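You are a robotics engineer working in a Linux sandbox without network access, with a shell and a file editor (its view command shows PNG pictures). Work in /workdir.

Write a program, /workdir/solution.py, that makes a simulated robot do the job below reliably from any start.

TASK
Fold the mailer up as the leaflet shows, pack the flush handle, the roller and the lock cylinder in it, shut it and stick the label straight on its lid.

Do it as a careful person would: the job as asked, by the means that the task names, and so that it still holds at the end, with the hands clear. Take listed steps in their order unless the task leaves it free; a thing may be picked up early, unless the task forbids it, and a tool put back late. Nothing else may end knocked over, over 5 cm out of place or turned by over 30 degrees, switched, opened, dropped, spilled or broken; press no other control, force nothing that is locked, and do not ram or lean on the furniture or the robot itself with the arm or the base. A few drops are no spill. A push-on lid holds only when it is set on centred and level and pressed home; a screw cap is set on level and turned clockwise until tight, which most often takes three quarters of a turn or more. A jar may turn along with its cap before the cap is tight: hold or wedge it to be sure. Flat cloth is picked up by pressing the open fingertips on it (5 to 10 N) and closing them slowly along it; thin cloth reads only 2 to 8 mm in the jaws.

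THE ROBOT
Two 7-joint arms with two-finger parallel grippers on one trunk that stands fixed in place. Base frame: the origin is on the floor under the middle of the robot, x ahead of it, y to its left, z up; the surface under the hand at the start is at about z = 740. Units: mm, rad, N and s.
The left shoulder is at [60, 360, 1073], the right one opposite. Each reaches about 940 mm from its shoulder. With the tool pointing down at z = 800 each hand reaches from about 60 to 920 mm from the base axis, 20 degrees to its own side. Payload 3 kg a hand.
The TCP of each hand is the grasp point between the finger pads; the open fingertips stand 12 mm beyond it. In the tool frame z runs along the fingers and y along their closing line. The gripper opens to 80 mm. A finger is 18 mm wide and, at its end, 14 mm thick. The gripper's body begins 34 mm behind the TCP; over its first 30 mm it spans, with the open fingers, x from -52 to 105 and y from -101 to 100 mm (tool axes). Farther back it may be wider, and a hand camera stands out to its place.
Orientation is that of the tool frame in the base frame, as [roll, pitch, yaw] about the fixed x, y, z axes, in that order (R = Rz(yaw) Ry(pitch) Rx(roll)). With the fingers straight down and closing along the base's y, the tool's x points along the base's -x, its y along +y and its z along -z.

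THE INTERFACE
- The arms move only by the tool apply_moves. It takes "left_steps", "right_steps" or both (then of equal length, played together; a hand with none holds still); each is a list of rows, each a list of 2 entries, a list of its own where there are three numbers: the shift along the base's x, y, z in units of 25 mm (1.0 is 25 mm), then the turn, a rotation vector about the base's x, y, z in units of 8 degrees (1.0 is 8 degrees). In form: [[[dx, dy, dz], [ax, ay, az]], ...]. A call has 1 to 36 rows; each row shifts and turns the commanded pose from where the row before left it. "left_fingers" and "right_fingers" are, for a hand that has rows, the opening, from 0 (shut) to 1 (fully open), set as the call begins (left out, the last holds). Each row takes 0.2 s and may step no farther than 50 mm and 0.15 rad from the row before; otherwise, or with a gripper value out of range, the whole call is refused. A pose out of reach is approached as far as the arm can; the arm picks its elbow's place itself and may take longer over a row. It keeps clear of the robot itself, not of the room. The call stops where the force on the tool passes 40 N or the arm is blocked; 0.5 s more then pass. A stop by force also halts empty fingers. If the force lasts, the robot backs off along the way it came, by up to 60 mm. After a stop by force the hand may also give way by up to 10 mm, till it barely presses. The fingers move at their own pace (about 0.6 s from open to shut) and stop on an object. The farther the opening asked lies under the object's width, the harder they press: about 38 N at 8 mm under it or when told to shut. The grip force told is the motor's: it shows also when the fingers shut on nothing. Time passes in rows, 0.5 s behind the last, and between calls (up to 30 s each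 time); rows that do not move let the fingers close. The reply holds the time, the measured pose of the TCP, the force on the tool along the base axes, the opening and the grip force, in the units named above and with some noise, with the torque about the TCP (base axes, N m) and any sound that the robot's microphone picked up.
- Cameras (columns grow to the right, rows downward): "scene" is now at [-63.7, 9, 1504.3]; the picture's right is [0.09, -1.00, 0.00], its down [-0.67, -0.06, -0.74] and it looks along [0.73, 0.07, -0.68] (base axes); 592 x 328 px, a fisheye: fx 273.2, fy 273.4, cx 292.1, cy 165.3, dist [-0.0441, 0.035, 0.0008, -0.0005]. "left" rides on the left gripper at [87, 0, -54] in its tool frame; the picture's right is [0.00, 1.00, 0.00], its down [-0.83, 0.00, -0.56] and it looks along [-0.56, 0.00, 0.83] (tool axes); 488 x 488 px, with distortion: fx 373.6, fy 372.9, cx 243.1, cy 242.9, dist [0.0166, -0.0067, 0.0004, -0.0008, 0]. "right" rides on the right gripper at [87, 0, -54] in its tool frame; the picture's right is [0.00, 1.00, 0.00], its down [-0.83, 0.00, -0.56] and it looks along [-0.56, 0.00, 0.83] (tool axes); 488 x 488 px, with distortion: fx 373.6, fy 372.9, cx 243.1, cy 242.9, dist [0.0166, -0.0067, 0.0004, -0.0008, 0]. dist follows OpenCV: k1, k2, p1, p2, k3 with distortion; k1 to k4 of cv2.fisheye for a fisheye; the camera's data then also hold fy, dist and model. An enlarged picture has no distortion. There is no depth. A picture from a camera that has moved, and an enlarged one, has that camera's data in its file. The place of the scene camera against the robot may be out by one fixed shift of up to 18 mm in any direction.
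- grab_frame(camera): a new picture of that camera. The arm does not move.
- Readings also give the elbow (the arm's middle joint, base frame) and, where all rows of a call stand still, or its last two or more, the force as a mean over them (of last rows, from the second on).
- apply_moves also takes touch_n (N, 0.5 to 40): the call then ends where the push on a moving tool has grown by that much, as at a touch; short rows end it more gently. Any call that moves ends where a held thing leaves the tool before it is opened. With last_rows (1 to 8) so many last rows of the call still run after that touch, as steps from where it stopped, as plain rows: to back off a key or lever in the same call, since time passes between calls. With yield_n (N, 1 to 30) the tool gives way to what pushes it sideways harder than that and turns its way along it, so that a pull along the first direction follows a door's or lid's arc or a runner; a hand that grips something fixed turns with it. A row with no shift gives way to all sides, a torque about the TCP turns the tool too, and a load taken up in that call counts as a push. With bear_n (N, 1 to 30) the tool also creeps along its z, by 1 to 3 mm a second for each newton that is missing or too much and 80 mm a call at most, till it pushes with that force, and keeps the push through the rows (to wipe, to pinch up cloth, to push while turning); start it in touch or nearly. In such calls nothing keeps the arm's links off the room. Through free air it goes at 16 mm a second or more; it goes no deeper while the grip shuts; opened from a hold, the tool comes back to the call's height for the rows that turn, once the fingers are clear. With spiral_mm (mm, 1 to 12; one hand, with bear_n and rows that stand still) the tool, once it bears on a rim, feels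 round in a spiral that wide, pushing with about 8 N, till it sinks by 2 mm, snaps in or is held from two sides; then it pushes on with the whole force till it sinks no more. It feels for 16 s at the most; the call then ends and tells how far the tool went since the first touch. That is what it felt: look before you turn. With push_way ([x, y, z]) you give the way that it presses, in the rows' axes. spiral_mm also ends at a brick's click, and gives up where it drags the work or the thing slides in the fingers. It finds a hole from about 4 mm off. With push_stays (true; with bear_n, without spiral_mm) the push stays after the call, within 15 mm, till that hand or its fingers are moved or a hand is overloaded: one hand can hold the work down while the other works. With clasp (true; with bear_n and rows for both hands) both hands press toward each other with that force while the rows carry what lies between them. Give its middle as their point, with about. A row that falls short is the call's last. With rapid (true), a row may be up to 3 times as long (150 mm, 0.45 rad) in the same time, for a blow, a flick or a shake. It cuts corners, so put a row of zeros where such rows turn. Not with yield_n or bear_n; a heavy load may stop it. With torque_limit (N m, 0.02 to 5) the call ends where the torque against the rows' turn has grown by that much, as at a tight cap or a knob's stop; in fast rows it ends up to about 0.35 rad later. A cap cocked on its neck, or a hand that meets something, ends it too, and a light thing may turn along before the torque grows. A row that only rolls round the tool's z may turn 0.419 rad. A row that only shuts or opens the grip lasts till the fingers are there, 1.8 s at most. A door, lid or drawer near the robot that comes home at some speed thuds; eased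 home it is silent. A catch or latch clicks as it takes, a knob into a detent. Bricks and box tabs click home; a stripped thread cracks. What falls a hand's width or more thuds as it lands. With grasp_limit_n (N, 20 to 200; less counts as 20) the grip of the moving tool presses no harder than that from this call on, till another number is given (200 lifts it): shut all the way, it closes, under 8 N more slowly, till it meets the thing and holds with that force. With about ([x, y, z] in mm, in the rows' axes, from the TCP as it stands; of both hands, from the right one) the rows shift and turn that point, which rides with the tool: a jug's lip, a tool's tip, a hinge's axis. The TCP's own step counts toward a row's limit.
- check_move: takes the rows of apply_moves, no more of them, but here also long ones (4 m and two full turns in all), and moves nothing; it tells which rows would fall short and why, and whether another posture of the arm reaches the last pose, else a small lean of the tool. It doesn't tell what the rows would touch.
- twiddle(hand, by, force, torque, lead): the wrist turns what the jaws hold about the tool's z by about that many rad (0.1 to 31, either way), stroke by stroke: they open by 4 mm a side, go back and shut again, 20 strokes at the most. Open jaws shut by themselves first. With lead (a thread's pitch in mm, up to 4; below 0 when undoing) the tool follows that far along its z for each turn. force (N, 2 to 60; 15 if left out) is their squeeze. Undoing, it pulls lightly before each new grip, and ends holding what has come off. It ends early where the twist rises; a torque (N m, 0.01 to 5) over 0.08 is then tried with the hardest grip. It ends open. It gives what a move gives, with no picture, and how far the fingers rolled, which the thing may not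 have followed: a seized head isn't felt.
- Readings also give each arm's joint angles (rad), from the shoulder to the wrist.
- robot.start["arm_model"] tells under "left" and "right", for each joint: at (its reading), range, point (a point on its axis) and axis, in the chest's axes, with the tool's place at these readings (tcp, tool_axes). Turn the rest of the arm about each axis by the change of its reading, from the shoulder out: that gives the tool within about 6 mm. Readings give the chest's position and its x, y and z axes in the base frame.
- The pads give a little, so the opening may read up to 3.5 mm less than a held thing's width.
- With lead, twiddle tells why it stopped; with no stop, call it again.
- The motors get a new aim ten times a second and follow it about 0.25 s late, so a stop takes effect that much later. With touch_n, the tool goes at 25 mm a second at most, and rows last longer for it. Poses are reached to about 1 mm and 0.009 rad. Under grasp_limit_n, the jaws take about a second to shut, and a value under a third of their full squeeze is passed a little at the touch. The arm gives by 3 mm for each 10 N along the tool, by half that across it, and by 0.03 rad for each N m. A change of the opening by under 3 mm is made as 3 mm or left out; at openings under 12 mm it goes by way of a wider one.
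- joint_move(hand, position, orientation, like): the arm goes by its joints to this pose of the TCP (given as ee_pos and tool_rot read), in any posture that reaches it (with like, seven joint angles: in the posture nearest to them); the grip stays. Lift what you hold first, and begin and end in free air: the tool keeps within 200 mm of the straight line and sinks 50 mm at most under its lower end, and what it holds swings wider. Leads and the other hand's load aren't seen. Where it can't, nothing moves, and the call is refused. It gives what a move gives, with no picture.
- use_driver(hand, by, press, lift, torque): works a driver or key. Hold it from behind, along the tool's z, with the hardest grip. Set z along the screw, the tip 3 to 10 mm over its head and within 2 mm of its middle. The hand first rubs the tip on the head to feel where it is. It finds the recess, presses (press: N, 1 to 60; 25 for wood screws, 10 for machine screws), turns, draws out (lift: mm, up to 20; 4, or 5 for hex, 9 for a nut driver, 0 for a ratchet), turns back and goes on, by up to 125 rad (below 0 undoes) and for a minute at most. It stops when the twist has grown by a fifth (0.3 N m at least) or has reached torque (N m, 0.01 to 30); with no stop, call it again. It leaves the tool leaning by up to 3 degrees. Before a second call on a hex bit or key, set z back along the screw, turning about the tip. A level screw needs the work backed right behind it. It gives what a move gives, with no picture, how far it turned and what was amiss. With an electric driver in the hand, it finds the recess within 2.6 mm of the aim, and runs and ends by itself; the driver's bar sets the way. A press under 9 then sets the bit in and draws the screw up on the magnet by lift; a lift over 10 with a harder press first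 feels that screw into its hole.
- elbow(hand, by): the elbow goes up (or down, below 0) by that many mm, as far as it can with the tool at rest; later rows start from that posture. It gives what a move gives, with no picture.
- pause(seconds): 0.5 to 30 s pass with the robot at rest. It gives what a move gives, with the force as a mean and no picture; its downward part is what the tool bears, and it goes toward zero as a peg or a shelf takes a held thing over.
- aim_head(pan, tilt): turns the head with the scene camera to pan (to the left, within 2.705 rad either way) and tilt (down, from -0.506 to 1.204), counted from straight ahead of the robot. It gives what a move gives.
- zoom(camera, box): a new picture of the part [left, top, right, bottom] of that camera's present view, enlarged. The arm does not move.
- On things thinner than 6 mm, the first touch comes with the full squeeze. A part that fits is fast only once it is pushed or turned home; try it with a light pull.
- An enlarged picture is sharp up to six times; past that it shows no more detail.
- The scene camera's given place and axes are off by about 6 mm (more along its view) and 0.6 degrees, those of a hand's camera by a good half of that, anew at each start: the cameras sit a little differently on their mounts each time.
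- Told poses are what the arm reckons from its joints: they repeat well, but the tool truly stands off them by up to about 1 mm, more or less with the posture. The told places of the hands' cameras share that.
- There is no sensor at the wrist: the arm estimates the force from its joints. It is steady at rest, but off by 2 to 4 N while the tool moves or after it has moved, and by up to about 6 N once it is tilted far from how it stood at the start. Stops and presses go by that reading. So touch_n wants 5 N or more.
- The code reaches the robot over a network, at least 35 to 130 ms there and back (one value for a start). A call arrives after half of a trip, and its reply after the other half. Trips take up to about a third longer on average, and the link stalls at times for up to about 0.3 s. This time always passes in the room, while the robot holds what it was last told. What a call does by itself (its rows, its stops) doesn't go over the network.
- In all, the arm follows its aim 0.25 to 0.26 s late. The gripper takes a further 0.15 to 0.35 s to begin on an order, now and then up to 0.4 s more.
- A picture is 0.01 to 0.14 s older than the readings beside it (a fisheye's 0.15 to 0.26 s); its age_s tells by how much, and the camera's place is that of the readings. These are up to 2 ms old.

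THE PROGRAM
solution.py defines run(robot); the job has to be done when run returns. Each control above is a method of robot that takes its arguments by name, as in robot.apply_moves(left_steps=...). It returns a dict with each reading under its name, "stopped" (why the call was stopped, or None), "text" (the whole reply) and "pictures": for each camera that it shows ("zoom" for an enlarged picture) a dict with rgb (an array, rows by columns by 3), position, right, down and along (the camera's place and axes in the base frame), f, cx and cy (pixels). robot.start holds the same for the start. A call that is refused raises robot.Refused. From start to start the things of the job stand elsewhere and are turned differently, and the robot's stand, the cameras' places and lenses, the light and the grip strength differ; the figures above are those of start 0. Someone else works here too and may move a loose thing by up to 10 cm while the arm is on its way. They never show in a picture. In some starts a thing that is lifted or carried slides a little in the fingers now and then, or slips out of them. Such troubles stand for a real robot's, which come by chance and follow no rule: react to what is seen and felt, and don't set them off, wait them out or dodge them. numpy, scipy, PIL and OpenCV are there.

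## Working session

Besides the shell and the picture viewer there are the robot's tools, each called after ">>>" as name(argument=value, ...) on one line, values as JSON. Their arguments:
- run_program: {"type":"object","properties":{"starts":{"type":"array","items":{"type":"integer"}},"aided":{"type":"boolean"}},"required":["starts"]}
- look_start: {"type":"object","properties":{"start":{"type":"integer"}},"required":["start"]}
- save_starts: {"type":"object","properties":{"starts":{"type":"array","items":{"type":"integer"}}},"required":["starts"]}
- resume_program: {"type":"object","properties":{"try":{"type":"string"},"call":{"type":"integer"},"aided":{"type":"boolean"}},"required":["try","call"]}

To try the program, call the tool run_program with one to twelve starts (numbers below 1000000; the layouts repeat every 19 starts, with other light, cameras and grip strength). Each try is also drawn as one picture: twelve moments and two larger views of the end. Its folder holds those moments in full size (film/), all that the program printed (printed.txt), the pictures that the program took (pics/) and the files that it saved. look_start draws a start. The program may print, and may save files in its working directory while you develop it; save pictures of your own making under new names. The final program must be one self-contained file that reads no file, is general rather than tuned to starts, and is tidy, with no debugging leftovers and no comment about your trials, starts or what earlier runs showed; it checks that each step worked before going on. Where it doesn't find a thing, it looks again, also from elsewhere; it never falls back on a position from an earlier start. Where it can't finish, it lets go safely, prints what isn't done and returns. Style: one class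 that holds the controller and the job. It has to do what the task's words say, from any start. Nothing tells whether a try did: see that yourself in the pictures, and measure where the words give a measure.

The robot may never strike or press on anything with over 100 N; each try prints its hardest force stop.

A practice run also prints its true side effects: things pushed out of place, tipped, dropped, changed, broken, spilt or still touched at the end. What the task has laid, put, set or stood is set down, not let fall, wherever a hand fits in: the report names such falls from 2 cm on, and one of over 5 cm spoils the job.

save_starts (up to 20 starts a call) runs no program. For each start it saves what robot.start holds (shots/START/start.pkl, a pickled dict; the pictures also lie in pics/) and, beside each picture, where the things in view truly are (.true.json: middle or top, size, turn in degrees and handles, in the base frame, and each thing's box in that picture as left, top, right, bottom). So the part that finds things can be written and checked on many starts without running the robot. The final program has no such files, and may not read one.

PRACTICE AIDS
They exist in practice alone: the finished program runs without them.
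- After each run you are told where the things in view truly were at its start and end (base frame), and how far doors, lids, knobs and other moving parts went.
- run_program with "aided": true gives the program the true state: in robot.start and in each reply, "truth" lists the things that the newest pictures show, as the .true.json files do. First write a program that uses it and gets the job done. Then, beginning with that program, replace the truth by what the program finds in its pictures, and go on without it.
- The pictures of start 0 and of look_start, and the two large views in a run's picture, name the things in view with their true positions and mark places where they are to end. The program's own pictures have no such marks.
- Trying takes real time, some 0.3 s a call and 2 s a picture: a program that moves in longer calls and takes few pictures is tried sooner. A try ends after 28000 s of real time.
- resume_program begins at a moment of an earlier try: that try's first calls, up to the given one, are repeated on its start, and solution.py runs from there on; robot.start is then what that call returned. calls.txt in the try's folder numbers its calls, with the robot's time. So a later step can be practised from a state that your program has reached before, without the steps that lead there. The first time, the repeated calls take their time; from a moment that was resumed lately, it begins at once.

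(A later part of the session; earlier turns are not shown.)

```bash
cd /workdir && cat src/g_finish.py
```

```text
    # ---- the lid's flaps

    @staticmethod
    def on_lid(lid, pose):
        """A pose given in the lid's frame: from its crease, y runs along it and z inward."""
        rot = turn('x', 90 + lid)
        return LID_CREASE + rot.apply(pose[0]), rot * pose[1]

    def lid_angle(self):
        return self.state['lid'] + self.state['back'] - 90

    def hold_tray(self, hand):
        """Hold the front wall; once a wing is folded, the hand stays upright to be clear of it."""
        self.hold_front(hand, *((45, 52, 0) if self.state['left wing'] > 45 else ()))

    def fold_tuck(self):
        """Bend the tuck flap inward and the lid back, so that the hand stays nearly upright."""
        def pose(lid, tuck):
            along, side = vec(0, cos(tuck), sin(tuck)), vec(-1, 0, 0)
            rot = axes(-cos(20) * along - sin(20) * side, cos(20) * side - sin(20) * along)
            return self.on_lid(lid, (vec(-35, 109.5, 0) + 36 * along, rot))

        start, bent, rest = (self.lid_angle(), self.state['tuck']), (-92, 115), (-54, 68)
        self.hold_tray('right')
        self.overbend('left', [pose(*angles) for angles in np.linspace(start, bent, 13)],
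                      [pose(*angles) for angles in np.linspace(bent, rest, 5)[1:]], 50, 40, 55)
        self.state.update(lid=rest[0], tuck=rest[1])
        self.let_go('right', 24)

    def fold_wing(self, hand):
        """Sweep a wing of the lid inward with the shut fingertips."""
        s, lid = SIDE[hand], self.lid_angle()
        rot = turn('z', s * 10) * turn('y', s * 45) * ACROSS

        def pose(angle, radius=40):
            corner = np.interp(angle, (120, 145), (14, -14))
            point = (s * (97 + radius * cos(angle) + 1.5 * sin(angle)), 58, radius * sin(angle) - 1.5 * cos(angle))
            return self.on_lid(lid, at(point, rot, (0, s * corner, 12)))

        sweep = [pose(angle) for angle in np.linspace(0, 154, 18)]
        self.hold_tray(OTHER[hand])
        self.travel({hand: [shifted(pose(-12, 62), dz=50), *sweep]}, {hand: 0})
        self.move({hand: [back(pose(-12, 62), 8), pose(-12, 42)]}, step=20)
        self.move({hand: sweep}, step=8, wait=50)
        self.state[f'{hand} wing'] = 88
        self.move({hand: [*(pose(angle) for angle in np.linspace(154, 75, 6)[1:]), back(pose(75), 70)]})
        self.let_go(OTHER[hand], 24)

    # ---- packing

    def in_tray(self, name):
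        """Whether the left hand's camera shows a good part of an item in the tray."""
        view = self.view_from('left', (0, 0, 0), turn('x', -22) * ACROSS, 300)
        floor = self.placed(lattice((-100, -52), (100, 52), 2), self.mailer_place())[None, :, :2]
        area = 4 * self.from_above(view, self.looks_like(view, name) * ~view['hidden'], floor, 12).sum()
        return area > 0.5 * ITEMS[name][0] * ITEMS[name][1]

    def pack(self, name):
        """Carry an item low over the table to the tray's front or side, and from there over its wall."""
        point, rot, slack, nudge = BERTHS[name]
        upright = axes([0, 0, -1], rot.apply([1, 0, 0]))

        def way(pose):
            x, y, _ = pose[0]
            if y < -100 and x > -160:
                spots = [(x, min(y, -150))] * 4
            else:
                x = min(x, -235) if y > -100 else x
                spots = [(x, y), ((x - 235) / 2, y / 2), (-215, -10), (-185, -25)]
            halfway = self.route('left', pose, at((*spots[2], 35), upright), 0)[2][1]
            return [*(at((*spot, 35), turned) for spot, turned in zip(spots, (pose[1], halfway, upright))),
                    at((*spots[3], 85), upright), at((point[0], -40, 85), rot), at((*point[:2], 75), rot)]

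        if name in self.fetched and self.in_tray(name):
            return
        if self.cramped(name):
            self.keep_free((lattice((-215, -230), (215, 200)), self.mailer_place()))
            self.set_aside(name)
        self.pick(name, lambda pose: [*way(pose), at(point, rot)])
        self.fetched.add(name)
        self.carry(way(self.taken)[:3])
        if not self.unmoved():
            raise Trouble('the mailer has been moved')
        self.carry(way(self.taken)[3:])
        self.set_down(at(point, rot))
        self.move({'left': shifted(self.now('left'), dy=nudge)}, step=8, strict=False)
        self.move(jaws={'left': self.opening('left') + slack}, wait=3, loose=True)
        self.move({'left': [at((point[0], -10, 85), rot), at((point[0], -35, 120), upright)]}, step=15, loose=True)
        if not self.in_tray(name):
            raise Trouble(f'the {name} is not in the tray')

    # ---- shutting

    def raise_lid(self):
        """Push the lid upright from behind while the other hand holds the tray."""
        holder = self.far_hand()
        hand, s = OTHER[holder], -SIDE[holder]
        start, rot = self.lid_angle(), turn('x', -30) * turn('y', s * 12) * ALONG[hand]

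        def pose(lid, gap=0):
            deep = np.interp(lid, (-36, -28), (8, 0))
            point, _ = self.on_lid(lid, (vec(s * 45, 101.5 + deep, -1.5 - gap), rot))
            return at(point, rot, (0, s * 14, 12 - deep))

        push = [pose(lid) for lid in np.linspace(start, 5, 12)]
        self.hold_tray(holder)
        self.travel({hand: [back(pose(start, 14), 70), *push]}, {hand: 0})
        self.move({hand: pose(start, 14)}, step=20)
        self.move({hand: push}, step=10, wait=40)
        self.state.update(lid=-15, tuck=60)
        self.move({hand: [*(pose(lid) for lid in np.linspace(5, -27, 4)[1:]), back(pose(-27), 70)]})
        self.let_go(holder, 24, 32)
        self.move({holder: [shifted(self.now(holder), dx, -40) for dx in (0, -s * 50)]})

    def shut_lid(self):
        """Lead the tuck in behind the front wall and press the lid home.

        The hand sits astride the lid's far crease, one fingertip on the tuck and one on the
        lid. The tuck is bent no more than it must be: its spring is what keeps the lid shut.
        """
        hand = OTHER[self.far_hand()]
        s, lid = SIDE[hand], self.lid_angle()

        def astride(lid, tuck, reach):
            point = vec(s * 20, 109.5 + reach * cos(tuck) + 1.5 * sin(tuck), reach * sin(tuck) - 1.5 * cos(tuck))
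            rot = turn('x', max(lid - np.degrees(np.arccos((point[2] + 1.5) / 70)), -40)) * ALONG[hand]
            return at(self.on_lid(lid, (point, rot))[0], rot, (0, s * 35, 12))

        def pressing(lid, pitch, dz=0):
            rot = turn('x', pitch) * ALONG[hand]
            return shifted(at(self.on_lid(lid, (vec(s * 20, 37, -1.5), rot))[0], rot, (0, -s * 40, 12)), dz=dz)

        if lid < 66:
            way = [(lid, self.state['tuck'] - 10, 40), (np.clip(lid + 3, 12, 66), 100, 40),
                   (np.clip(lid + 5, 30, 66), 114, 40), (66, 114, 40), (77, 108, 24)]
            path = [astride(*values) for ends in zip(way, way[1:]) for values in np.linspace(*ends, 9)[1:]]
            self.approach({hand: [back(astride(*way[0]), 45), *path[::4], pressing(91, -10)]}, {hand: 70})
            self.move({hand: astride(*way[0])}, step=20)
            self.state['lid'] = 40
            self.move({hand: path}, step=8, loose=True)
        else:
            self.approach({hand: [pressing(79, 2, 40), pressing(91, -10)]}, {hand: 80})
        self.move({hand: pressing(79, 2)}, {hand: 80}, step=4, wait=2, loose=True)
        self.move({hand: [pressing(83, -10), pressing(91, -10, -3)]}, step=4, wait=50, loose=True)
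        self.state.update({'lid': 90, 'tuck': 90, 'left wing': 90, 'right wing': 90})
        self.move({hand: shifted(self.now(hand), dz=60)}, step=10, loose=True)

    # ---- the label

    @staticmethod
    def slanted(rise, hold):
        """A hand that comes at the label from the front, by so many degrees over the level."""
        swing, side = hold
        toward, right = vec(0, -cos(rise), sin(rise)), vec(1, 0, 0)
        return axes(-cos(swing) * toward - sin(swing) * right, side * (cos(swing) * right - sin(swing) * toward))

    def on_label(self, bend, angle, rise, hold, opening=0):
        """The lower pad under the label's near end, which stands up at an angle from where it bends."""
        rot = self.slanted(rise, hold)
        return at(vec(*bend) + LABEL_END * vec(0, -cos(angle), sin(angle)), rot,
                  (0, -np.sign(rot.apply([0, 1, 0])[2]) * opening / 2, -2.5))

    def laying(self, rise, hold):
        """The hand's way down as it lays the label, whose far edge stays where it meets the lid.

        The hand ends low and steep, so that most of the label lies flat and takes hold.
        """
        return [self.on_label((18, y, LID_CREASE[2] + height), max(rise, steep), max(rise, steep), hold)
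                for y, height, steep in ((12, 98, 0), (12, 62, 0), (12, 50, 0), (0, 36, 0), (-8, 22, 60),
                                         (-12, 12, 68), (-13, -8, 70), (-48, 0, 70))]

    def peel_label(self):
        """Lift the end of the label that sticks out of the feeder with one finger, pinch it, and peel it up."""
        def on_end(rise, hold, share, opening, dy=0, dz=0):
            bend = (0, LABEL_END - LABEL[1] / 2 + dy, LABEL_HEIGHT + dz)
            return self.seen_from(self.label, self.on_label(bend, share * rise, rise, hold, opening))

        def path(rise, hold):
            under = on_end(rise, hold, 0, 80, -4, -10)
            return [back(under, 45), under, *(on_end(rise, hold, 1, 0, *shift)
                                              for shift in ((0, 0), (1, 12), (6, 30), (18, 55), (32, 90)))]

        def whole(rise, hold, slope):
            peeling, laying = path(rise, hold), self.laying(slope, hold)
            return peeling + self.route('right', peeling[-1], laying[0], LABEL_CARRIED) + laying[1:]

        self.seek_label()
        ways = sorted(itertools.product((48, 58, 68), HOLDS, (52, 64)),
                      key=lambda way: way[0] / 100 + self.tried.count(way[:2]) / 4 - self.best_ease('right', whole(*way), 0.8))
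        for rise, hold, slope in ways[:6]:
            if self.suit('right', whole(rise, hold, slope)):
                break
        else:
            raise Trouble('the label is out of reach')
        self.go({'right': path(rise, hold)[0]}, {'right': 80})
        place = self.find_label(self.picture('right'), LABEL_HEIGHT)
        if place is not None:
            if apart(place, self.label) > 25:
                raise Trouble('the label has been moved')
            self.label = place
        self.tried.append((rise, hold))
        self.move({'right': path(rise, hold)[:2]}, step=8, touch_n=12)
        self.move({'right': [on_end(rise, hold, share, 80) for share in (0, 0.25, 0.45)]}, step=3)
        for share, opening in ((0.5, 68), (0.55, 56), (0.7, 44), (0.8, 30), (0.85, 14)):
            self.move({'right': on_end(rise, hold, share, opening)}, {'right': opening}, step=4, wait=2, loose=True)
        self.hold = hold
        self.move({'right': on_end(rise, hold, 1, 0)}, {'right': 0}, wait=4, strict=False, loose=True)
        self.move({'right': path(rise, hold)[3:]}, {'right': 0}, step=6)
        if self.opening('right') < 0.1:
            raise Trouble('the label is not in the fingers')

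    def lay_label(self):
        """Set the label's far edge on the lid, roll the rest down after it, and draw the finger off."""
        way = max((self.laying(slope, self.hold) for slope in (52, 58, 64)),
                  key=lambda way: min(self.ease('right', way), 0.7))
        self.approach({'right': way}, {'right': 0})
        self.move({'right': way[1]}, step=10, wait=5)
        self.move({'right': way[2:6]}, step=4, loose=True)
        self.move({'right': way[6]}, step=1.5, touch_n=8, strict=False, loose=True)
        down = self.now('right')
        self.move(jaws={'right': 22}, wait=5, loose=True)
        self.move({'right': [shifted(down, dy=-4, dz=4), shifted(down, dy=-36, dz=4)]}, step=4, loose=True)
        self.move({'right': shifted(down, dy=-36, dz=55)})

    def label_on_lid(self):
        """The label's place on the lid, or None."""
        lid = np.zeros(MAP.shape[:2], np.uint8)
        self.paint(lid, self.placed(corners((-80, -40, 0), (80, 40, 0)), self.mailer_place()))
        self.park(*HANDS)
        return self.find_label(self.mailer_picture(), LID_CREASE[2], lid)

    def put_label_on(self):
        """Peel the label off the feeder, unless it is on the finger still, and lay it on the lid."""
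        if self.label_on_lid() is None:
            if self.hold is None or self.find_label(self.table_picture(), LABEL_HEIGHT) is not None:
                self.hold = None
                self.peel_label()
            self.lay_label()
            if self.label_on_lid() is None:
                raise Trouble('the label is not on the lid')
        self.hold = None

    def press_label(self):
        """Dab the label down from its far end to its near one."""
        place = self.label_on_lid()
        if place is None:
            raise Trouble('the label is not on the lid')
        x, y, _ = self.seen_from(place, (vec(0, 0, 0), ACROSS))[0]
        if abs(wrap(place[2] - self.state['yaw'])) > 6 or abs(y) > 14:
            print('Not done well: the label is not straight on the lid')
        dabs = [at((x, y + dy, 57.5 + 0.03 * dy), ACROSS) for dy in (36, 18, 0, -18, -36)]
        self.approach({'right': [shifted(dabs[0], dz=35), *dabs]}, {'right': 24})
        for dab in dabs:
            self.move({'right': shifted(dab, dz=9)}, step=15)
            self.move({'right': dab}, step=2, touch_n=8, strict=False)
            self.move({'right': shifted(dab, dz=9)}, step=5)

    # ---- the job

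    def steps(self):
        """Each step's name and action, and the least angles that creases must have after it."""
        return [
            ('finding the blank', self.survey, {}),
            ('making room', self.make_room, {}),
            *((f'creasing the {hand} inner wall', partial(self.crease_inner_wall, hand), {f'{hand} inner': 70})
              for hand in HANDS[::-1]),
            ('creasing the front wall', self.rock_forward, {'front': 36}),
            *((f'folding the {hand} back ear', partial(self.raise_flap, hand, 'back ear'), {f'{hand} back ear': 72})
              for hand in HANDS[::-1]),
            ('raising the front wall', self.bend_front_wall, {'front': 64}),
            ('standing the front wall upright', self.crank_front_wall,
             {'front': 79, 'left front ear': -40, 'right front ear': -40}),
            *((f'folding the {hand} front ear', partial(self.fold_front_ear, hand), {f'{hand} front ear': 62})
              for hand in HANDS),
            ('rolling up the right side', self.fold_right_side,
             {'tilt': -5, 'back': 75, 'right outer': 75, 'right top': 65}),
            ('rolling up the left side', self.fold_left_side, {'left outer': 75, 'left top': 65}),
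            ('folding the tuck', self.fold_tuck, {'lid': -75, 'tuck': 52}),
            *((f'folding the {hand} wing', partial(self.fold_wing, hand), {f'{hand} wing': 74}) for hand in HANDS),
            *((f'packing the {name}', partial(self.pack, name), {}) for name in ITEMS),
            ('raising the lid', self.raise_lid, {'lid': -32, 'tuck': 40}),
            ('shutting the lid', self.shut_lid, {'lid': 82}),
            ('sticking the label on', self.put_label_on, {}),
            ('pressing the label down', self.press_label, {}),
        ]

    def review(self, goals):
        """Look at the mailer with the hands out of the way; returns the creases that fall short."""
        self.park(*HANDS)
        more = []
        if 'lid' in goals:
            lean = np.interp(self.state['lid'], (40, 80), (21, 36))
            more = [self.view_from('left', (0, 30, 70), turn('y', -lean) * ALONG['left'], 340)]
            self.park('left')
        self.look([name for name in goals if name not in self.locked], more)
        return [name for name, angle in goals.items() if self.state[name] < angle]

    def get_clear(self):
        """Put back an item that is carried, let go of the mailer, and park the hands."""
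        self.settle(*HANDS)
        taken, self.taken = self.taken, None
        if taken and self.opening('left') > 10:
            low = self.now('left')[0][0] < -200
            with suppress(Trouble):
                self.carry(self.route('left', self.now('left'), shifted(taken, dz=30), 30 if low else None))
                self.set_down(taken)
        hands = [hand for hand in HANDS if not self.parked(hand) and (hand == 'left' or self.hold is None)]
        self.move(jaws={hand: np.clip(self.opening(hand) + 16, 28, 80) for hand in hands if self.grips(hand)},
                  wait=2, strict=False, loose=True)
        for hand in hands:
            if self.now(hand)[0][2] < self.mailer_points()[:, 2].max() - TABLE + 25:
                self.move({hand: back(self.now(hand), 50)}, step=15, strict=False, loose=True)
        self.park(*HANDS)

    def attempt(self, name, action, goals):
        """Do a step, and again if it did not work; returns whether it is done."""
        for again in range(8):
            try:
                if again:
                    self.get_clear()
                    if self.backdrop and not self.review(goals) and goals:
                        return True
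                action()
                short = self.review(goals)
                if not short:
                    return True
                print(f'Trouble in {name}: not folded far enough: {", ".join(short)}')
            except (Trouble, self.robot.Refused, ValueError, IndexError, cv2.error) as trouble:
                print(f'Trouble in {name}: {trouble}')
        return False

    def run(self):
        steps = self.steps()
        while steps and self.attempt(*steps[0]):
            steps.pop(0)
        if steps:
            self.hold = None
            with suppress(Trouble, self.robot.Refused):
                self.get_clear()
                self.move(jaws=dict.fromkeys(HANDS, 40), wait=2, loose=True)
            print('Not done:', ', '.join(name for name, _, _ in steps))


def run(robot):
    MailerJob(robot).run()
```

```bash
cd /workdir && cat src/b_ctl.py && cat h6.py h8.py
```

```text
class MailerJob:
    """The controller and the job."""

    def __init__(self, robot):
        self.robot = robot
        self.reading = robot.start
        self.arms = robot.start['arm_model']
        self.chest = vec(*robot.start['chest position'])
        self.aim = {hand: self.measured(hand) for hand in HANDS}
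        # the mailer's place (straight ahead until it is found), its creases, the errors of the cameras' mounts
        self.state = {'x': 480.0, 'y': 0.0, 'yaw': -90.0, 'tilt': 0.0, **dict.fromkeys(CREASES, 0.0),
                      **{(camera, i): 0.0 for camera in ('scene', *HANDS) for i in range(6)}}
        self.table_tint = {}
        self.table_light = {}
        self.items = {}
        self.overview = self.backdrop = self.label = None
        self.edge = self.room = self.head_room = self.off_way = None  # the table's near edge, and maps of it
        self.stage = self.work = None  # where the first fold is made, and where the rest
        self.taken = None  # where the item in the left hand was picked up
        self.hold = None  # how the label lies in the right hand
        self.tried = []  # grips on the flat blank or the label that were tried in vain
        self.locked, self.fetched = set(), set()
        self.clicks = 0
        self.work_in(0, 0, -90)

    # ---- frames and readings

    def work_in(self, x, y, yaw):
        """Give poses in the frame of a thing that stands at this place on the table."""
        self.origin, self.heading = vec(x, y, TABLE), turn('z', yaw)

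    def work_on_mailer(self):
        self.work_in(*self.mailer_place())

    def mailer_place(self):
        return vec(self.state['x'], self.state['y'], self.state['yaw'])

    def to_base(self, pose):
        return self.origin + self.heading.apply(pose[0]), self.heading * pose[1]

    def to_work(self, pose):
        return self.heading.inv().apply(pose[0] - self.origin), self.heading.inv() * pose[1]

    def seen_from(self, place, pose):
        """Bring a pose from the frame of a thing at some place into the frame of the work."""
        return self.to_work((self.placed(pose[0], place), turn('z', place[2]) * pose[1]))

    def measured(self, hand):
        return (np.array(self.reading[hand + '_ee_pos'], float),
                Rotation.from_euler('xyz', self.reading[hand + '_tool_rot']))

    def now(self, hand):
        return self.to_work(self.aim[hand])

    def joints(self, hand):
        return vec(*self.reading[hand + '_joint angles'])

    def opening(self, hand):
        return self.reading[hand + '_opening']

    def grips(self, hand):
        return self.reading[hand + '_finger_force'] > 5 and self.opening(hand) > 0.8

    def take(self, reading):
        self.reading = reading
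        self.clicks += sum(line.count('click') for line in reading['text'].splitlines() if 'heard' in line)

    def settle(self, *hands):
        """Take a hand's aim from where it is, after a stop or so that no error adds up."""
        for hand in hands:
            self.aim[hand] = self.measured(hand)

    # ---- the arms' postures

    def arm_pose(self, hand, joints):
        """For some joint angles: the TCP's place and axes, its rates by joint, and the joints' places."""
        arm = self.arms[hand]
        rot, shift, points, ways = np.eye(3), np.zeros(3), [], []
        for point, axis, angle in zip(arm['point'], arm['axis'], joints - arm['at']):
            points.append(rot @ point + shift)
            ways.append(rot @ axis)
            swing = cv2.Rodrigues(ways[-1] * angle)[0]
            rot, shift = swing @ rot, swing @ (shift - points[-1]) + points[-1]
        tcp = rot @ arm['tcp'] + shift
        rates = np.hstack([np.cross(ways, tcp - points) / 300, ways]).T
        return tcp + self.chest, rot @ np.transpose(arm['tool_axes']), rates, points + self.chest

    def follow(self, hand, joints, poses):
        """Lead an arm's model through poses of the base frame by the least motion of its joints.

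        Returns the last joint angles and the arm's ease, which is under 1 if it comes near a
        joint's end, a singular posture, itself or the trunk.
        """
        low, high = np.transpose(self.arms[hand]['range'])
        ease = 1.0
        for position, rot in poses:
            for tries_left in range(4, -1, -1):
                tcp, tool, rates, points = self.arm_pose(hand, joints)
                error = np.r_[(position - tcp) / 300, cv2.Rodrigues(rot.as_matrix() @ tool.T)[0].ravel()]
                if error @ error < 1e-4 or not tries_left:
                    break
                joints = joints + rates.T @ np.linalg.solve(rates @ rates.T + 1e-3 * np.eye(6), error)
            fold = high[3] - 0.22 * min(np.sin(joints[4]), 0) ** 2 - joints[3]
            ease = min(ease, min(*(joints - low), *(high - joints), fold) / 0.12,
                       np.linalg.svd(rates, compute_uv=False)[-1] / 0.3, (-SIDE[hand] * points[3, 1] - 40) / 120)
        return joints, ease

    def eases(self, hand, path, posture=None):
        """An arm's least ease up to each pose of a path: as it stands, or once parked in a posture."""
        last, joints = self.now(hand), self.joints(hand)
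        if posture is not None:
            last, joints = self.parking(hand), self.parked_joints(hand, posture)
        eases = []
        for pose in self.route(hand, last, path[0]) + path[1:]:
            joints, ease = self.follow(hand, joints, map(self.to_base, between(last, pose, stride(last, pose, 70, 0.25))))
            last, eases = pose, eases + [ease]
        return np.minimum.accumulate(eases)[-len(path):]

    def ease(self, hand, path, posture=None):
        return self.eases(hand, path, posture)[-1]

    def postures(self, hand, path):
        """Pairs of ease and posture (None for the present one) for a path, the best first."""
        ranks = [(self.ease(hand, path) + 0.05, None)]
        ranks += [(self.ease(hand, path, posture), posture) for posture in POSTURES]
        return sorted(ranks, key=lambda rank: -rank[0])

    def best_ease(self, hand, path, enough=0.6):
        best = -np.inf
        for posture in (None, *POSTURES):
            if best < enough:
                best = max(best, self.ease(hand, path, posture))
        return min(best, enough)

    def parking(self, hand):
        """A pose at the mailer's side, where a hand hides nothing."""
        out = max(400 - SIDE[hand] * self.state['y'], 400)
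        return self.to_work((vec(480, -SIDE[hand] * out, TABLE + 240), NEUTRAL))

    def parked_joints(self, hand, posture):
        start = self.arm_pose(hand, posture)[0], NEUTRAL
        return self.follow(hand, posture, between(start, self.to_base(self.parking(hand)), 5))[0]

    def park_in(self, hand, posture):
        """From free air, take an arm by its joints to its parking place, by way of other postures if need be."""
        position, rot = self.to_base(self.parking(hand))
        for goal in (step for via in (posture, *POSTURES[:3], POSTURES[0]) for step in (via, posture)):
            with suppress(self.robot.Refused):
                self.take(self.robot.joint_move(hand=hand, position=position.tolist(),
                                                orientation=rot.as_euler('xyz').tolist(),
                                                like=self.parked_joints(hand, goal).tolist()))
                if goal is posture:
                    break
        self.settle(hand)

    # ---- moving

    def spread(self, paths, step, spin):
        """Both hands' paths in the base frame, equally long and cut into short steps."""
        paths = {hand: [self.to_base(pose) for pose in listed(path)] for hand, path in paths.items()}
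        last, poses = dict(self.aim), {hand: [] for hand in HANDS}
        for i in range(max(map(len, paths.values()), default=1)):
            goal = {**last, **{hand: path[min(i, len(path) - 1)] for hand, path in paths.items()}}
            count = max(stride(last[hand], goal[hand], step, spin) for hand in HANDS)
            for hand in HANDS:
                poses[hand] += between(last[hand], goal[hand], count)
            last = goal
        return poses

    def rows(self, poses):
        """The rows that lead both hands from their aims through poses of the base frame."""
        return {hand + '_steps': [[((after[0] - before[0]) / 25).tolist(),
                                   ((after[1] * before[1].inv()).as_rotvec(degrees=True) / 8).tolist()]
                                  for before, after in zip([self.aim[hand], *path], path)]
                for hand, path in poses.items()}

    def move(self, paths=None, jaws=None, step=45, spin=0.14, wait=0, strict=True, loose=False, **options):
        """Lead hands along paths (hand: a pose or a list of poses) with these jaw openings.

        wait adds still rows at the end. A move that is stopped or falls short raises
        Trouble, or returns False if it is not strict. In a loose move, card is meant to
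        slide in the fingers, and that does not end it.
        """
        poses = self.spread(paths or {}, step, spin)
        fingers = {hand + '_fingers': width / 80 for hand, width in (jaws or {}).items()}
        for hand in HANDS:
            poses[hand] += poses[hand][-1:] * wait
        while poses['left']:
            part, done = {hand: poses[hand][:36] for hand in HANDS}, 36
            self.take(self.robot.apply_moves(**self.rows(part), **fingers, **options))
            self.aim = {hand: part[hand][-1] for hand in HANDS}
            slip = re.search(r'row (\d+).*left the tool', self.reading['stopped'] or '')
            short = [hand for hand in HANDS if f'{hand} hand out of reach' in self.reading['text']]
            lags = any(stride(self.measured(hand), self.aim[hand], *((7, 0.05) if hand in short else (16, 1))) > 1
                       for hand in HANDS)
            if slip and loose:
                self.settle(*HANDS)
                done = max(int(slip[1]) - 1, 1)
            elif self.reading['stopped'] or lags:
                self.settle(*HANDS)
                if strict:
                    raise Trouble(self.reading['stopped'] or 'a hand fell short of its way')
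                return False
            self.settle(*short)
            poses, fingers = {hand: poses[hand][done:] for hand in HANDS}, {}
        return True

    def can_reach(self, paths):
        """Whether the robot itself finds no fault with going to and along some paths."""
        paths = {hand: self.route(hand, self.now(hand), path[0]) + path[:0:-(len(path) // 16 + 1)][::-1]
                 for hand, path in paths.items()}
        reply = self.robot.check_move(**self.rows(self.spread(paths, 1e4, 1.5)))
        return not any(reply.get(hand + ' hand would fall short') for hand in HANDS)

    def route(self, hand, start, goal, height=None):
        """Up, across with all of the hand over a height, and down; the wrist never winds up."""
        if height is None:
            height = max(self.mailer_points()[:, 2].max() - TABLE + 25, LABEL_CARRIED if self.hold else LABEL_HEIGHT + 25)
        ends = [self.to_base(start), self.to_base(goal)]
        rolls, leans, middle = [], [], 70 * SIDE[hand]
        for _, rot in ends:
            _, _, z, w = (rot * NEUTRAL.inv()).as_quat()
            rolls.append(middle + wrap(2 * np.degrees(np.arctan2(z, w)) - middle))
            leans.append((rot * NEUTRAL.inv() * turn('z', -rolls[-1])).as_rotvec())
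        poses = []
        for share in np.linspace(0, 1, 5):
            position, roll, lean = (a + (b - a) * share for a, b in ([p for p, _ in ends], rolls, leans))
            rot = Rotation.from_rotvec(lean) * turn('z', roll) * NEUTRAL
            lack = TABLE + height - (position + rot.apply(HAND_HULL))[:, 2].min()
            poses.append(self.to_work(self.uncramped(shifted((position, rot), dz=max(lack, 0)))))
        return poses + [goal]

    def from_shoulder(self, hand, pose):
        """The way from a shoulder to the wrist, for a pose of the base frame."""
        return back(pose, WRIST)[0] - self.chest - self.arms[hand]['point'][0]

    def uncramped(self, pose):
        """A pose of the base frame, moved outward if its wrist is too near a shoulder."""
        way = min((self.from_shoulder(hand, pose) for hand in HANDS), key=np.linalg.norm)
        level = np.linalg.norm(way[:2])
        lack = max(np.sqrt(max(340 ** 2 - way[2] ** 2, 0)) - level, 0)
        return shifted(pose, *(way[:2] * lack / level))

    def suit(self, hand, path):
        """Give an arm a posture in which it follows a path with ease; returns whether it can.

        With the label in hand, the arm keeps its posture if it may.
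        """
        if self.ease(hand, path) > (0.2 if self.hold else 0.95) and self.can_reach({hand: path}):
            return True
        first, *others = [posture for _, posture in self.postures(hand, path)]
        for posture in (first, *others[:2], first):
            if posture is not None:
                self.park(hand)
                self.park_in(hand, posture)
            if self.can_reach({hand: path}):
                return True
        return False

    def go(self, goals, jaws=None):
        self.move({hand: self.route(hand, self.now(hand), goal) for hand, goal in goals.items()}, jaws)
        self.settle(*goals)

    def travel(self, paths, jaws=None):
        """Take hands through free air to the first poses of their paths, in postures that suit the rest."""
        for hand, path in paths.items():
            self.suit(hand, listed(path))
        self.go({hand: listed(path)[0] for hand, path in paths.items()}, jaws)

    def parked(self, hand):
        return stride(self.now(hand), self.parking(hand), 40, 0.1) == 1

    def park(self, *hands):
        routes = {hand: self.route(hand, self.now(hand), self.parking(hand)) for hand in hands if not self.parked(hand)}
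        if routes and not self.move(routes, strict=False):
            for hand in routes:
                if self.reading['stopped'] or self.now(hand)[0][2] < 110:
                    raise Trouble('a hand cannot get clear')
                self.park_in(hand, POSTURES[0])
        self.settle(*routes)

    def let_go(self, hand, opening=30, distance=70):
        self.move(jaws={hand: opening}, wait=2, loose=True)
        self.move({hand: back(self.now(hand), distance)}, step=20, loose=True)
from h1 import *
for run in sys.argv[1:]:
    o=load(run); S=[s for s in seen(run) if 'peel_label' in s['where']]
    def on_end(rise, hold, share, opening, dy=0, dz=0):
        bend = (0, LABEL_END - LABEL[1] / 2 + dy, LABEL_HEIGHT + dz)
        return o.seen_from(o.label, o.on_label(bend, share * rise, rise, hold, opening))
    def path(rise, hold):
        under = on_end(rise, hold, 0, 80, -4, -10)
        return [back(under, 45), under, *(on_end(rise, hold, 1, 0, *shift) for shift in ((0, 0), (1, 12), (6, 30), (18, 55), (32, 90)))]
    print(run,o.label,o.mailer_place())
    for hand,holds in (('right',((0,1),(20,1),(45,1),(0,-1),(25,-1),(45,-1),(52,-1),(-25,-1),(-45,-1),(-25,1),(-45,1))),('left',((0,1),(-25,1),(-45,1),(0,-1),(-25,-1),(-45,-1)))):
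      for hold in holds:
        line=[]
        for rise in (48,53,58,68):
          best=(-9,0,0,0)
          for k,p in enumerate(POSTURES):
            e0=o.ease(hand,path(rise,hold),p)
            if e0>0.:
              for lr in (52,64):
                P=path(rise,hold); L=o.laying(lr,hold); W=P+o.route(hand,P[-1],L[0],LABEL_CARRIED)+L[1:]
                best=max(best,(o.ease(hand,W,p),e0,k,lr))
          line.append('%5.2f(%.2f) p%d l%d'%best)
        print('  ',hand,hold,' | '.join(line))
from t import *
o=new(); o.work_in(0,0,0)
def pts(opening,boxes):
    out=[]
    for lo,hi in boxes:
        g=np.stack(np.meshgrid(*[np.linspace(a,b,9) for a,b in zip(lo,hi)]),-1).reshape(-1,3); out.append(g)
    return np.concatenate(out)
def clear(P,lo,hi):
    d=np.maximum(np.maximum(vec(*lo)-P,P-vec(*hi)),-99); return d.max(1).min()
for hold in ((25,-1),(45,-1),(50,-1),(53,-1),(56,-1)):
    B=pts(0,hand_boxes(0)[4:]); r=[]
    for p,R in o.laying(64,hold)[3:]: r.append(clear(p+R.apply(B),(-110,-58,0),(110,58,62)))
    F=pts(0,hand_boxes(0)[:4]); f=[clear(p+R.apply(F),(-110,-58,0),(110,58,62)) for p,R in o.laying(64,hold)[3:]]
    q=[]
    for rise in (48,58):
        p,R=o.on_label((0,-19,65),0,rise,hold,80)
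        q+= [clear(p+R.apply(B),(-60,-21,0),(60,97,75)),(p+R.apply(B))[:,2].min(),clear(p+R.apply(pts(80,hand_boxes(80)[:4])),(-60,-21,0),(60,97,75))]
    print(hold,np.round(r),np.round(f),np.round(q))
```

```bash
cd /workdir && cat src/d_things.py src/z_dev.py
```

```text
    # ---- the other things in pictures

    def looks_like(self, view, name):
        """How much each pixel has the colour of an item or of the label's header, from 0 to 1."""
        red, yellow = np.moveaxis(view['chroma'][..., :2] - self.table_tint[view['camera']], -1, 0)
        red = red + 0.16 * (view['rgb'][..., 0] > 245)  # where the red is clipped, it is redder than it seems
        light = view['chroma'][..., 2] - self.table_light[view['camera']]
        if name == 'roller':
            match = over(red, 0.33) * over(yellow, 0.13)
        elif name == 'lock cylinder':
            glare = over(view['chroma'][..., 2], np.log(232), 0.04) * over(light, 0.15)
            match = np.maximum(over(yellow, 0.36) * over(-red, -0.36), glare)
        elif name == 'flush handle':
            grey = over(-yellow, 0.08, 0.03) * over(-light, 0.0)
            match = np.maximum(over(-light, 0.95, 0.3) * over(-yellow - 0.1 * light, 0.04, 0.05), grey)
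            match = np.maximum(match, over(red, 0.5) * over(-yellow, -0.3))
        else:
            match = over(-yellow, 0.5, 0.15)
        return match

    @staticmethod
    def placed(points, place):
        """Points of a thing's own frame in the base frame, for its place (x, y, yaw)."""
        return turn('z', place[2]).apply(points) + (place[0], place[1], TABLE)

    def search_patch(self, view, image, patches, height, likely):
        """The best place for a pattern of level rectangles (x0, y0, x1, y1, weight) in an image."""
        image = np.where(view['hidden'], 0, 2 * image - 1).astype(np.float32)
        half = 24
        plan = np.pad(self.from_above(view, cv2.GaussianBlur(image, (0, 0), 1), MAP, height), half)
        best = (-np.inf, None)
        for yaw in range(0, 360, 6):
            template = np.zeros((2 * half + 1,) * 2, np.float32)
            for x0, y0, x1, y1, weight in patches:
                points = turn('z', yaw).apply([(x0, y0, 0), (x1, y0, 0), (x1, y1, 0), (x0, y1, 0)])
                area = np.zeros(template.shape, np.uint8)
                fill(area, points[:, 1::-1] / CELL + half)
                template[area > 0] = weight
            scores = cv2.matchTemplate(plan, template / np.abs(template).sum(), cv2.TM_CCORR)
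            _, score, _, (column, row) = cv2.minMaxLoc(scores * likely)
            if score > best[0]:
                best = (score, vec(*MAP[row, column], yaw))
        return best

    def fit_outline(self, view, image, shape, guess, spread):
        """Fit the outline of shape(values), a convex set of points, to a bright patch.

        Returns the values and the contrast along the outline, which is 1 at best.
        """
        camera = self.corrected(view)
        image = np.where(view['hidden'], np.nan, image).astype(np.float32)
        scale = camera['f'] / max(project(camera, shape(guess))[1].mean(), 30)

        def contrast(values, width):
            hull = cv2.convexHull(project(camera, shape(values))[0].astype(np.float32))[:, 0]
            sides = np.roll(hull, -1, 0) - hull
            lengths = np.linalg.norm(sides, axis=1)
            inward = sides[:, ::-1] * (-1, 1) / (lengths[:, None] + 1e-9)
            points = hull[:, None] + sides[:, None] * np.linspace(0.03, 0.97, 20)[:, None]
            steps = [sample(image, points + inward[:, None] * depth, np.nan)
                     - sample(image, points - inward[:, None] * depth, np.nan)
                     for depth in width * vec(0.25, 0.6, 1)]
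            return np.nan_to_num(np.mean(steps, 0)).mean(1) @ lengths / lengths.sum()

        values = np.array(guess, float)
        for width, share in ((max(6 * scale, 4), 1), (max(2 * scale, 2.5), 0.3)):
            simplex = np.vstack([values, values + np.diag(spread) * share])
            result = minimize(lambda v: -contrast(v, width), values, method='Nelder-Mead',
                              options={'initial_simplex': simplex, 'xatol': 0.05, 'fatol': 1e-3})
            values = result.x
        return values, -result.fun

    def find_item(self, view, name, likely):
        """The place (x, y, yaw) of an item in a picture, or None; likely weights the table's spots."""
        length, width, height = ITEMS[name]
        image = self.looks_like(view, name)
        size = int(view['f'] / np.linalg.norm(view['position'] - (*self.items.get(name, (480, 0))[:2], TABLE)) * 11)
        image = cv2.morphologyEx(image, cv2.MORPH_CLOSE, cv2.getStructuringElement(cv2.MORPH_ELLIPSE, (size | 1,) * 2))
        x, y = length / 2, width / 2
        patches = [(-x - 16, -y - 16, x + 16, y + 16, -1), (-x - 4, -y - 4, x + 4, y + 4, 0), (-x, -y, x, y, 2)]
        score, guess = self.search_patch(view, image, patches, height / 2, likely)
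        if score < 0.52:
            return None
        cut = 4 if name == 'lock cylinder' else 0
        body = np.concatenate([corners((-x, cut - y, 0), (x, y - cut, height)), corners((-x, -y, cut), (x, y, height - cut))])
        place, contrast = self.fit_outline(view, image, lambda v: self.placed(body, v), guess, (3, 3, 4))
        return place if contrast > 0.33 else None

    def find_label(self, view, height, likely=1):
        """The place of the label where it lies level at a height, or None.

        The paper is brighter in blue than the table, by more or less with the camera's exposure.
        """
        x, y = LABEL[0] / 2, LABEL[1] / 2
        sheet, strip = (points + (0, 0, height) for points in (lattice((-x, -y), (x, y)), lattice((-36, 32), (36, 44), 3)))
        header, camera = self.looks_like(view, 'header'), view['camera']
        blue = view['chroma'] @ (0, -1, 1) + self.table_tint[camera][1] - self.table_light[camera]
        best = (0.5, None)
        for level in (0.1, 0.18, 0.3):
            paper = cv2.morphologyEx(np.maximum(header, over(blue, level, level / 2.5)), cv2.MORPH_CLOSE, np.ones((7, 7)))
            score, guess = self.search_patch(
                view, paper, [(-x - 12, -y - 12, x + 12, y + 12, -2), (-x, -y, x, y, 1)], height, likely)
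            if score > 0.45:
                place, contrast = self.fit_outline(view, paper, lambda v: self.placed(sheet, v), guess, (3, 3, 4))
                for place in (place, place + (0, 0, 180)):
                    printed = sample(header, project(self.corrected(view), self.placed(strip, place))[0][None]).mean()
                    if printed > 0.1 and contrast + printed / 4 > best[0]:
                        best = (contrast + printed / 4, place)
        return best[1]

    def feeder(self, margin=5):
        """The spots of the table under the feeder and its label."""
        mask = np.zeros(MAP.shape[:2], np.uint8)
        outline = corners((-60 - margin, -21 - margin, 0), (60 + margin, 97 + margin, 0))
        self.paint(mask, self.placed([*outline, (-38, -45 - margin, 0), (38, -45 - margin, 0)], self.label))
        return mask > 0

    def map_table(self, view):
        """Find the table's near edge, and how far each spot is from things that must stay."""
        red, yellow, light = np.moveaxis(self.from_above(view, view['chroma'], MAP, outside=np.nan), -1, 0)
        rows, columns = MAP[:, 0, 0], MAP[0, :, 1]
        profile = np.nanmedian(np.nan_to_num(light[:, np.abs(columns - self.state['y']) < 450]), 1)
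        rise = np.roll(profile, -3) - np.roll(profile, 1)
        rise[(rows < rows[4]) | (rows > self.state['x'])] = 0
        strong = np.flatnonzero(rise > min(0.2, 0.5 * rise.max()))
        self.edge = rows[strong[-1]] + CELL
        tint = np.dstack([red, yellow]) - self.table_tint['scene']
        level = np.clip(tint @ CARD_TINT / (CARD_TINT @ CARD_TINT), 0, 1.3)
        odd = np.linalg.norm(tint - level[..., None] * CARD_TINT, axis=-1)
        free = np.uint8((odd < 0.05) & (np.abs(light - self.table_light['scene'] + 0.1) < 0.5))
        for name, place in self.items.items():
            x, y = ITEMS[name][0] / 2 + 25, ITEMS[name][1] / 2 + 25
            self.paint(free, self.placed(corners((-x, -y, 0), (x, y, 0)), place))
        self.paint(free, self.placed(BLANK * 1.03, [self.state[k] for k in ('x', 'y', 'yaw')]))
        free = cv2.morphologyEx(free, cv2.MORPH_CLOSE, np.ones((2, 2)))
        free[(rows < self.edge + 12)[:, None] | self.feeder()] = 0
        free = cv2.morphologyEx(free, cv2.MORPH_OPEN, np.ones((5, 5)))
        labels = cv2.connectedComponents(free, connectivity=4)[1]
        table = labels == np.bincount(labels[free > 0]).argmax()
        clear = np.uint8(table | (rows < self.edge + 24)[:, None])
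        seam = np.flatnonzero(table.sum(0) > 40)[-1]
        wider = clear.copy()
        wider[:, seam - 4:seam + 9] = 1
        self.room, self.head_room = (
            CELL * (cv2.distanceTransform(area, cv2.DIST_L2, 5) - cv2.distanceTransform(1 - area, cv2.DIST_L2, 5))
            for area in (clear, wider))

    @staticmethod
    def cells(points):
        return (np.asarray(points)[..., 1::-1] - MAP[0, 0, ::-1]) / CELL

    def paint(self, mask, points):
        """Paint the hull of some points of the base frame into a mask of the table."""
        fill(mask, self.cells(points), convex=True)

    def least(self, field, points):
        """The least value that a map of the table has at some points."""
        return float(sample(field, self.cells(points).reshape(1, -1, 2)).min())


import pickle, base64, zlib, time, traceback
np.set_printoptions(precision=1, suppress=True, linewidth=200)


LOG = open('calls.pkl', 'wb'); SEEN = open('seen.pkl', 'wb'); OUT = open('log.txt', 'w'); say = print
def print(*a, **k):
    say(*a, **k, file=OUT, flush=True)
    if a and str(a[0]).startswith(('Trouble', 'Not done')): say(' '.join(map(str, a))[:110])


class Counter:
    def __init__(s, robot, n): s._r = robot; s.n = n; s.truth = {}; s.start = robot.start; s.Refused = robot.Refused; s.upd(robot.start)
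    def upd(s, r):
        s.fresh = {t['name']: t for t in r.get('truth') or []}; s.truth.update(s.fresh)
    def __getattr__(s, name):
        def call(**k):
            s.n += 1
            try: r = getattr(s._r, name)(**k)
            except s.Refused as e: print('  [%d] REFUSED' % s.n, name, str(e)[:160]); raise
            if name in ('zoom', 'grab_frame'): s.upd(r)
            elif name != 'check_move': pickle.dump((s.n, name, k, {a: b for a, b in r.items() if a not in ('pictures', 'truth', 'arm_model')}, where()), LOG); LOG.flush()
            if name == 'check_move': s.check = ' '.join('%s: %s' % (h, str(r.get(h + ' hand would fall short'))[:110]) for h in HANDS if r.get(h + ' hand would fall short'))
            return r
        return call


def where(frames=None):
    names = [f for f in (frames or traceback.extract_stack()) if f.name not in ('move', 'run', 'call', 'take', 'where', 'script', 'attempt', '<module>', '<lambda>', 'st', 'act') and f.filename == where.__code__.co_filename]
    return ' < '.join('%s:%d' % (f.name, f.lineno) for f in names[::-1][:4])
def true_name(n): return 'mailer ' + {'front': 'front wall', 'back': 'back wall', 'tuck': 'tuck flap'}.get(n, n.replace('wing', 'lid wing').replace('outer', 'outer wall').replace('inner', 'inner wall').replace('top', 'wall top'))
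def short(n): return n.replace('left ', 'L').replace('right ', 'R').replace('front ear', 'fe').replace('back ear', 'be')


class Dev(MailerJob):
    KEEP = ('state', 'aim', 'table_tint', 'table_light', 'items', 'overview', 'label', 'edge', 'stage', 'room', 'head_room', 'off_way', 'origin', 'heading', 'work', 'shown', 'backdrop', 'locked', 'fetched', 'taken', 'hold')
    shown = {}

    def force(s, h): return s.heading.inv().apply(s.reading[h + '_force'])

    def st(s, tag, end='\n'):
        print('  [%d] %s' % (s.robot.n, tag), ' | '.join('%s p%s e%s F%s o%.1f q%s' % (h[0], s.to_work(s.measured(h))[0].round(), s.heading.inv().apply(s.measured(h)[0] - s.aim[h][0]), s.force(h).round(), s.opening(h), s.joints(h)) for h in HANDS if not s.parked(h)), end=end)

    def take(s, r):
        super().take(r)
        if r['stopped']: s.st('STOP ' + r['stopped'][:90] + ' @ ' + where() + '\n       ')
        for l in r['text'].splitlines():
            if 'short' in l or 'reach' in l: print('  [%d] !' % s.robot.n, l[:200], where())
        if 'heard' in r['text']: print('  [%d]' % s.robot.n, [l for l in r['text'].splitlines() if 'heard' in l][0][:60], where())

    def move(s, paths=None, *a, **k):
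        ok = super().move(paths, *a, **k)
        lag = max(np.linalg.norm(s.measured(h)[0] - s.aim[h][0]) for h in HANDS)
        if lag > 14 or VERBOSE: s.st('lag ' + where())
        for h in HANDS:
            if paths and h in paths:
                e = s.follow(h, s.joints(h), [s.measured(h)])[1]
                if e < 0.45: print('  [%d] ease %s %.2f' % (s.robot.n, h, e), s.joints(h), where())
        return ok

    def park_in(s, h, posture):
        super().park_in(h, posture)
        print('  [%d] posture %s %d off %.2f' % (s.robot.n, h, [p is posture for p in POSTURES].index(True), np.abs(s.joints(h) - s.parked_joints(h, posture)).max()))

    def suit(s, h, path):
        r = super().suit(h, path); e = s.ease(h, path)
        if e < 0.7 or not r: print('  [%d] suit %s %.2f' % (s.robot.n, h, e), r, s.to_base(path[0])[0].round(), where())
        return r

    def can_reach(s, p):
        ok = super().can_reach(p)
        if not ok: print('  [%d] unreachable' % s.robot.n, s.robot.check)
        return ok

    def true_state(s, T=None):
        T = T or s.robot.fresh; out = {n: T[true_name(n)]['now'] for n in CREASES if true_name(n) in T}
        if 'mailer' in T: out.update(x=T['mailer']['centre'][0], y=T['mailer']['centre'][1], yaw=T['mailer']['yaw'], tilt=T['mailer']['tilt'])
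        return out

    def picture(s, camera, around=None):
        s.view = super().picture(camera, around); s.view['n'] = s.robot.n
        pickle.dump(dict(view={k: v for k, v in s.view.items() if k not in ('rgb', 'chroma', 'hidden')}, state=dict(s.state), truth=s.robot.fresh, where=where(), items=dict(s.items), locked=set(s.locked), label=s.label,
                         reading={k: v for k, v in s.reading.items() if k not in ('pictures', 'truth', 'arm_model')}, tint=s.table_tint, light=s.table_light), SEEN); SEEN.flush()
        return s.view

    def ang(s, tag='', cams=('scene',)):
        t = {}
        for c in cams: s.robot.grab_frame(camera=c); t.update(s.true_state())
        loc = s.to_work((vec(t['x'], t['y'], TABLE), NEUTRAL))[0][:2] if 'x' in t else ''
        print('  [%d] %s true:' % (s.robot.n, tag), loc, t.get('yaw'), t.get('tilt'), ' '.join('%s=%d' % (short(n), round(t[n])) for n in CREASES if n in t and abs(t[n] - s.shown.get(n, 0)) > 1.5))
        s.shown = {**s.shown, **t}

    def measure(s, views, changed=()):
        s.share = super().measure(views, changed); return s.share

    def look(s, changed=(), more=()):
        before = dict(s.state); T = dict(s.robot.fresh) if more else {}
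        try: super().look(changed, more)
        finally:
            t = s.true_state({**T, **s.robot.fresh})
            if not t:
                print('  [%d] look %.2f' % (s.robot.n, s.share), s.mailer_place(), ' '.join('%s=%d' % (short(n), round(s.state[n])) for n in CREASES if abs(s.state[n] - s.shown.get(n, 0)) > 2.5)); s.shown = dict(s.state)
            else:
                d = [wrap(s.state[k] - t[k]) for k in ('x', 'y', 'yaw')] if 'x' in t else []
                print('  [%d] look %.2f moved%s err%s' % (s.robot.n, s.share, vec(*[wrap(t.get(k, s.state[k]) - before[k]) for k in ('x', 'y', 'yaw')]), np.array(d)), 'tilt%d' % t['tilt'] if t.get('tilt') else '',
                      ' '.join('%s=%d(%+d)' % (short(n), round(t[n]), round(s.state[n] - t[n])) for n in CREASES if n in t and (n in changed or abs(t[n] - s.shown.get(n, 0)) > 3.5 or abs(s.state[n] - t[n]) > 6)))
                s.shown = {**s.shown, **t}

    def unmoved(s):
        r = super().unmoved()
        if not r: print('  [%d] NOT unmoved' % s.robot.n, s.mailer_place(), [s.true_state().get(k) for k in ('x', 'y', 'yaw')], where())
        return r

    def locate(s, name):
        r = super().locate(name); t = s.robot.truth.get(name)
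        if t and (VERBOSE or r > 4 or np.linalg.norm(s.items[name][:2] - t['centre'][:2]) > 7):
            print('  [%d] locate' % s.robot.n, name, s.items[name], 'changed %.0f' % r, 'err', s.items[name][:2] - t['centre'][:2], '%.0f' % wrap(s.items[name][2] - t['yaw'], 180))
        return r

    def in_tray(s, name):
        r = super().in_tray(name); t = s.robot.fresh.get(name)
        print('  [%d] in_tray' % s.robot.n, name, r, t and (s.to_work((vec(*t['centre']), ACROSS))[0], t['tilt'], round(wrap(t['yaw'] - s.state['yaw'], 180))))
        return r

    def find_label(s, view, height, allowed=1):
        r = super().find_label(view, height, allowed); t = s.robot.fresh.get('label')
        print('  [%d] label' % s.robot.n, height, r, t and (s.to_work((vec(*t['centre']), ACROSS))[0] if height < 70 else t['centre'], t['yaw'], t['tilt'], 'rel %.0f' % wrap(t['yaw'] - s.true_state().get('yaw', 0))), 'mine %.1f' % wrap(r[2] - s.state['yaw']) if r is not None else '')
        return r

    def lay_label(s): print('  hold', s.hold); super().lay_label()

    def cages(s, way):
        r = super().cages(way); print('  cages', len(way), r[:2]); return r

    def plan_places(s):
        way, work = super().plan_places(); print('  edge', s.edge, 'start', way[0], 'stage', way[-1], 'work', work, len(way)); return way, work

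    def spare_place(s, name, lean):
        s.spot = super().spare_place(name, lean); print('  [%d] aside' % s.robot.n, name, s.items[name], s.spot, lean); return s.spot

    def save(s, name):
        d = {k: getattr(s, k) for k in s.KEEP if hasattr(s, k)}
        if d.get('overview'): d['overview'] = {**{k: v for k, v in d['overview'].items() if k not in ('chroma', 'card', 'hidden', 'dark')}, 'rgb': np.zeros(d['overview']['rgb'].shape, np.uint8)}
        d.update(n=s.robot.n, arms=s.arms, chest=s.chest, step=name)
        pickle.dump(d, open('ck_%s.pkl' % name, 'wb'))

    def attempt(s, name, action, goals):
        i = [n for n, _, _ in MailerJob.steps(s)].index(name)
        s.save('%02d' % i); print('%02d %s @%d t=%.0f cpu=%.0f' % (i, name, s.robot.n, s.reading['time'], time.process_time()))
        def act():
            try: action()
            except Exception as e:
                print('  [%d] raised at' % s.robot.n, where(traceback.extract_tb(e.__traceback__)), '' if isinstance(e, Trouble) else traceback.format_exc()); raise
        return super().attempt(name, act, goals)

    def steps(s): return super().steps()[int(getattr(s, 'step', 0)):LAST + 1]


def run(robot):
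    d = pickle.loads(zlib.decompress(base64.b64decode(CHECKPOINT))) if CHECKPOINT else {'n': 0}
    c = Counter(robot, d.pop('n'))
    if 'arms' in d: c.start = {**c.start, 'arm_model': d['arms']}
    job = Dev(c); job.__dict__.update(d)
    script(job)
    job.save('%02d' % (LAST + 1)); print('end @%d t=%.0f' % (job.robot.n, job.reading['time']))


def trace(j, cams=('scene',)):
    mv = j.move
    def move(*a, **k):
        ok = mv(*a, **k); j.st('m', ''); j.ang('', cams); return ok
    j.move = move


LAST = 99
def script(j): j.run()
```

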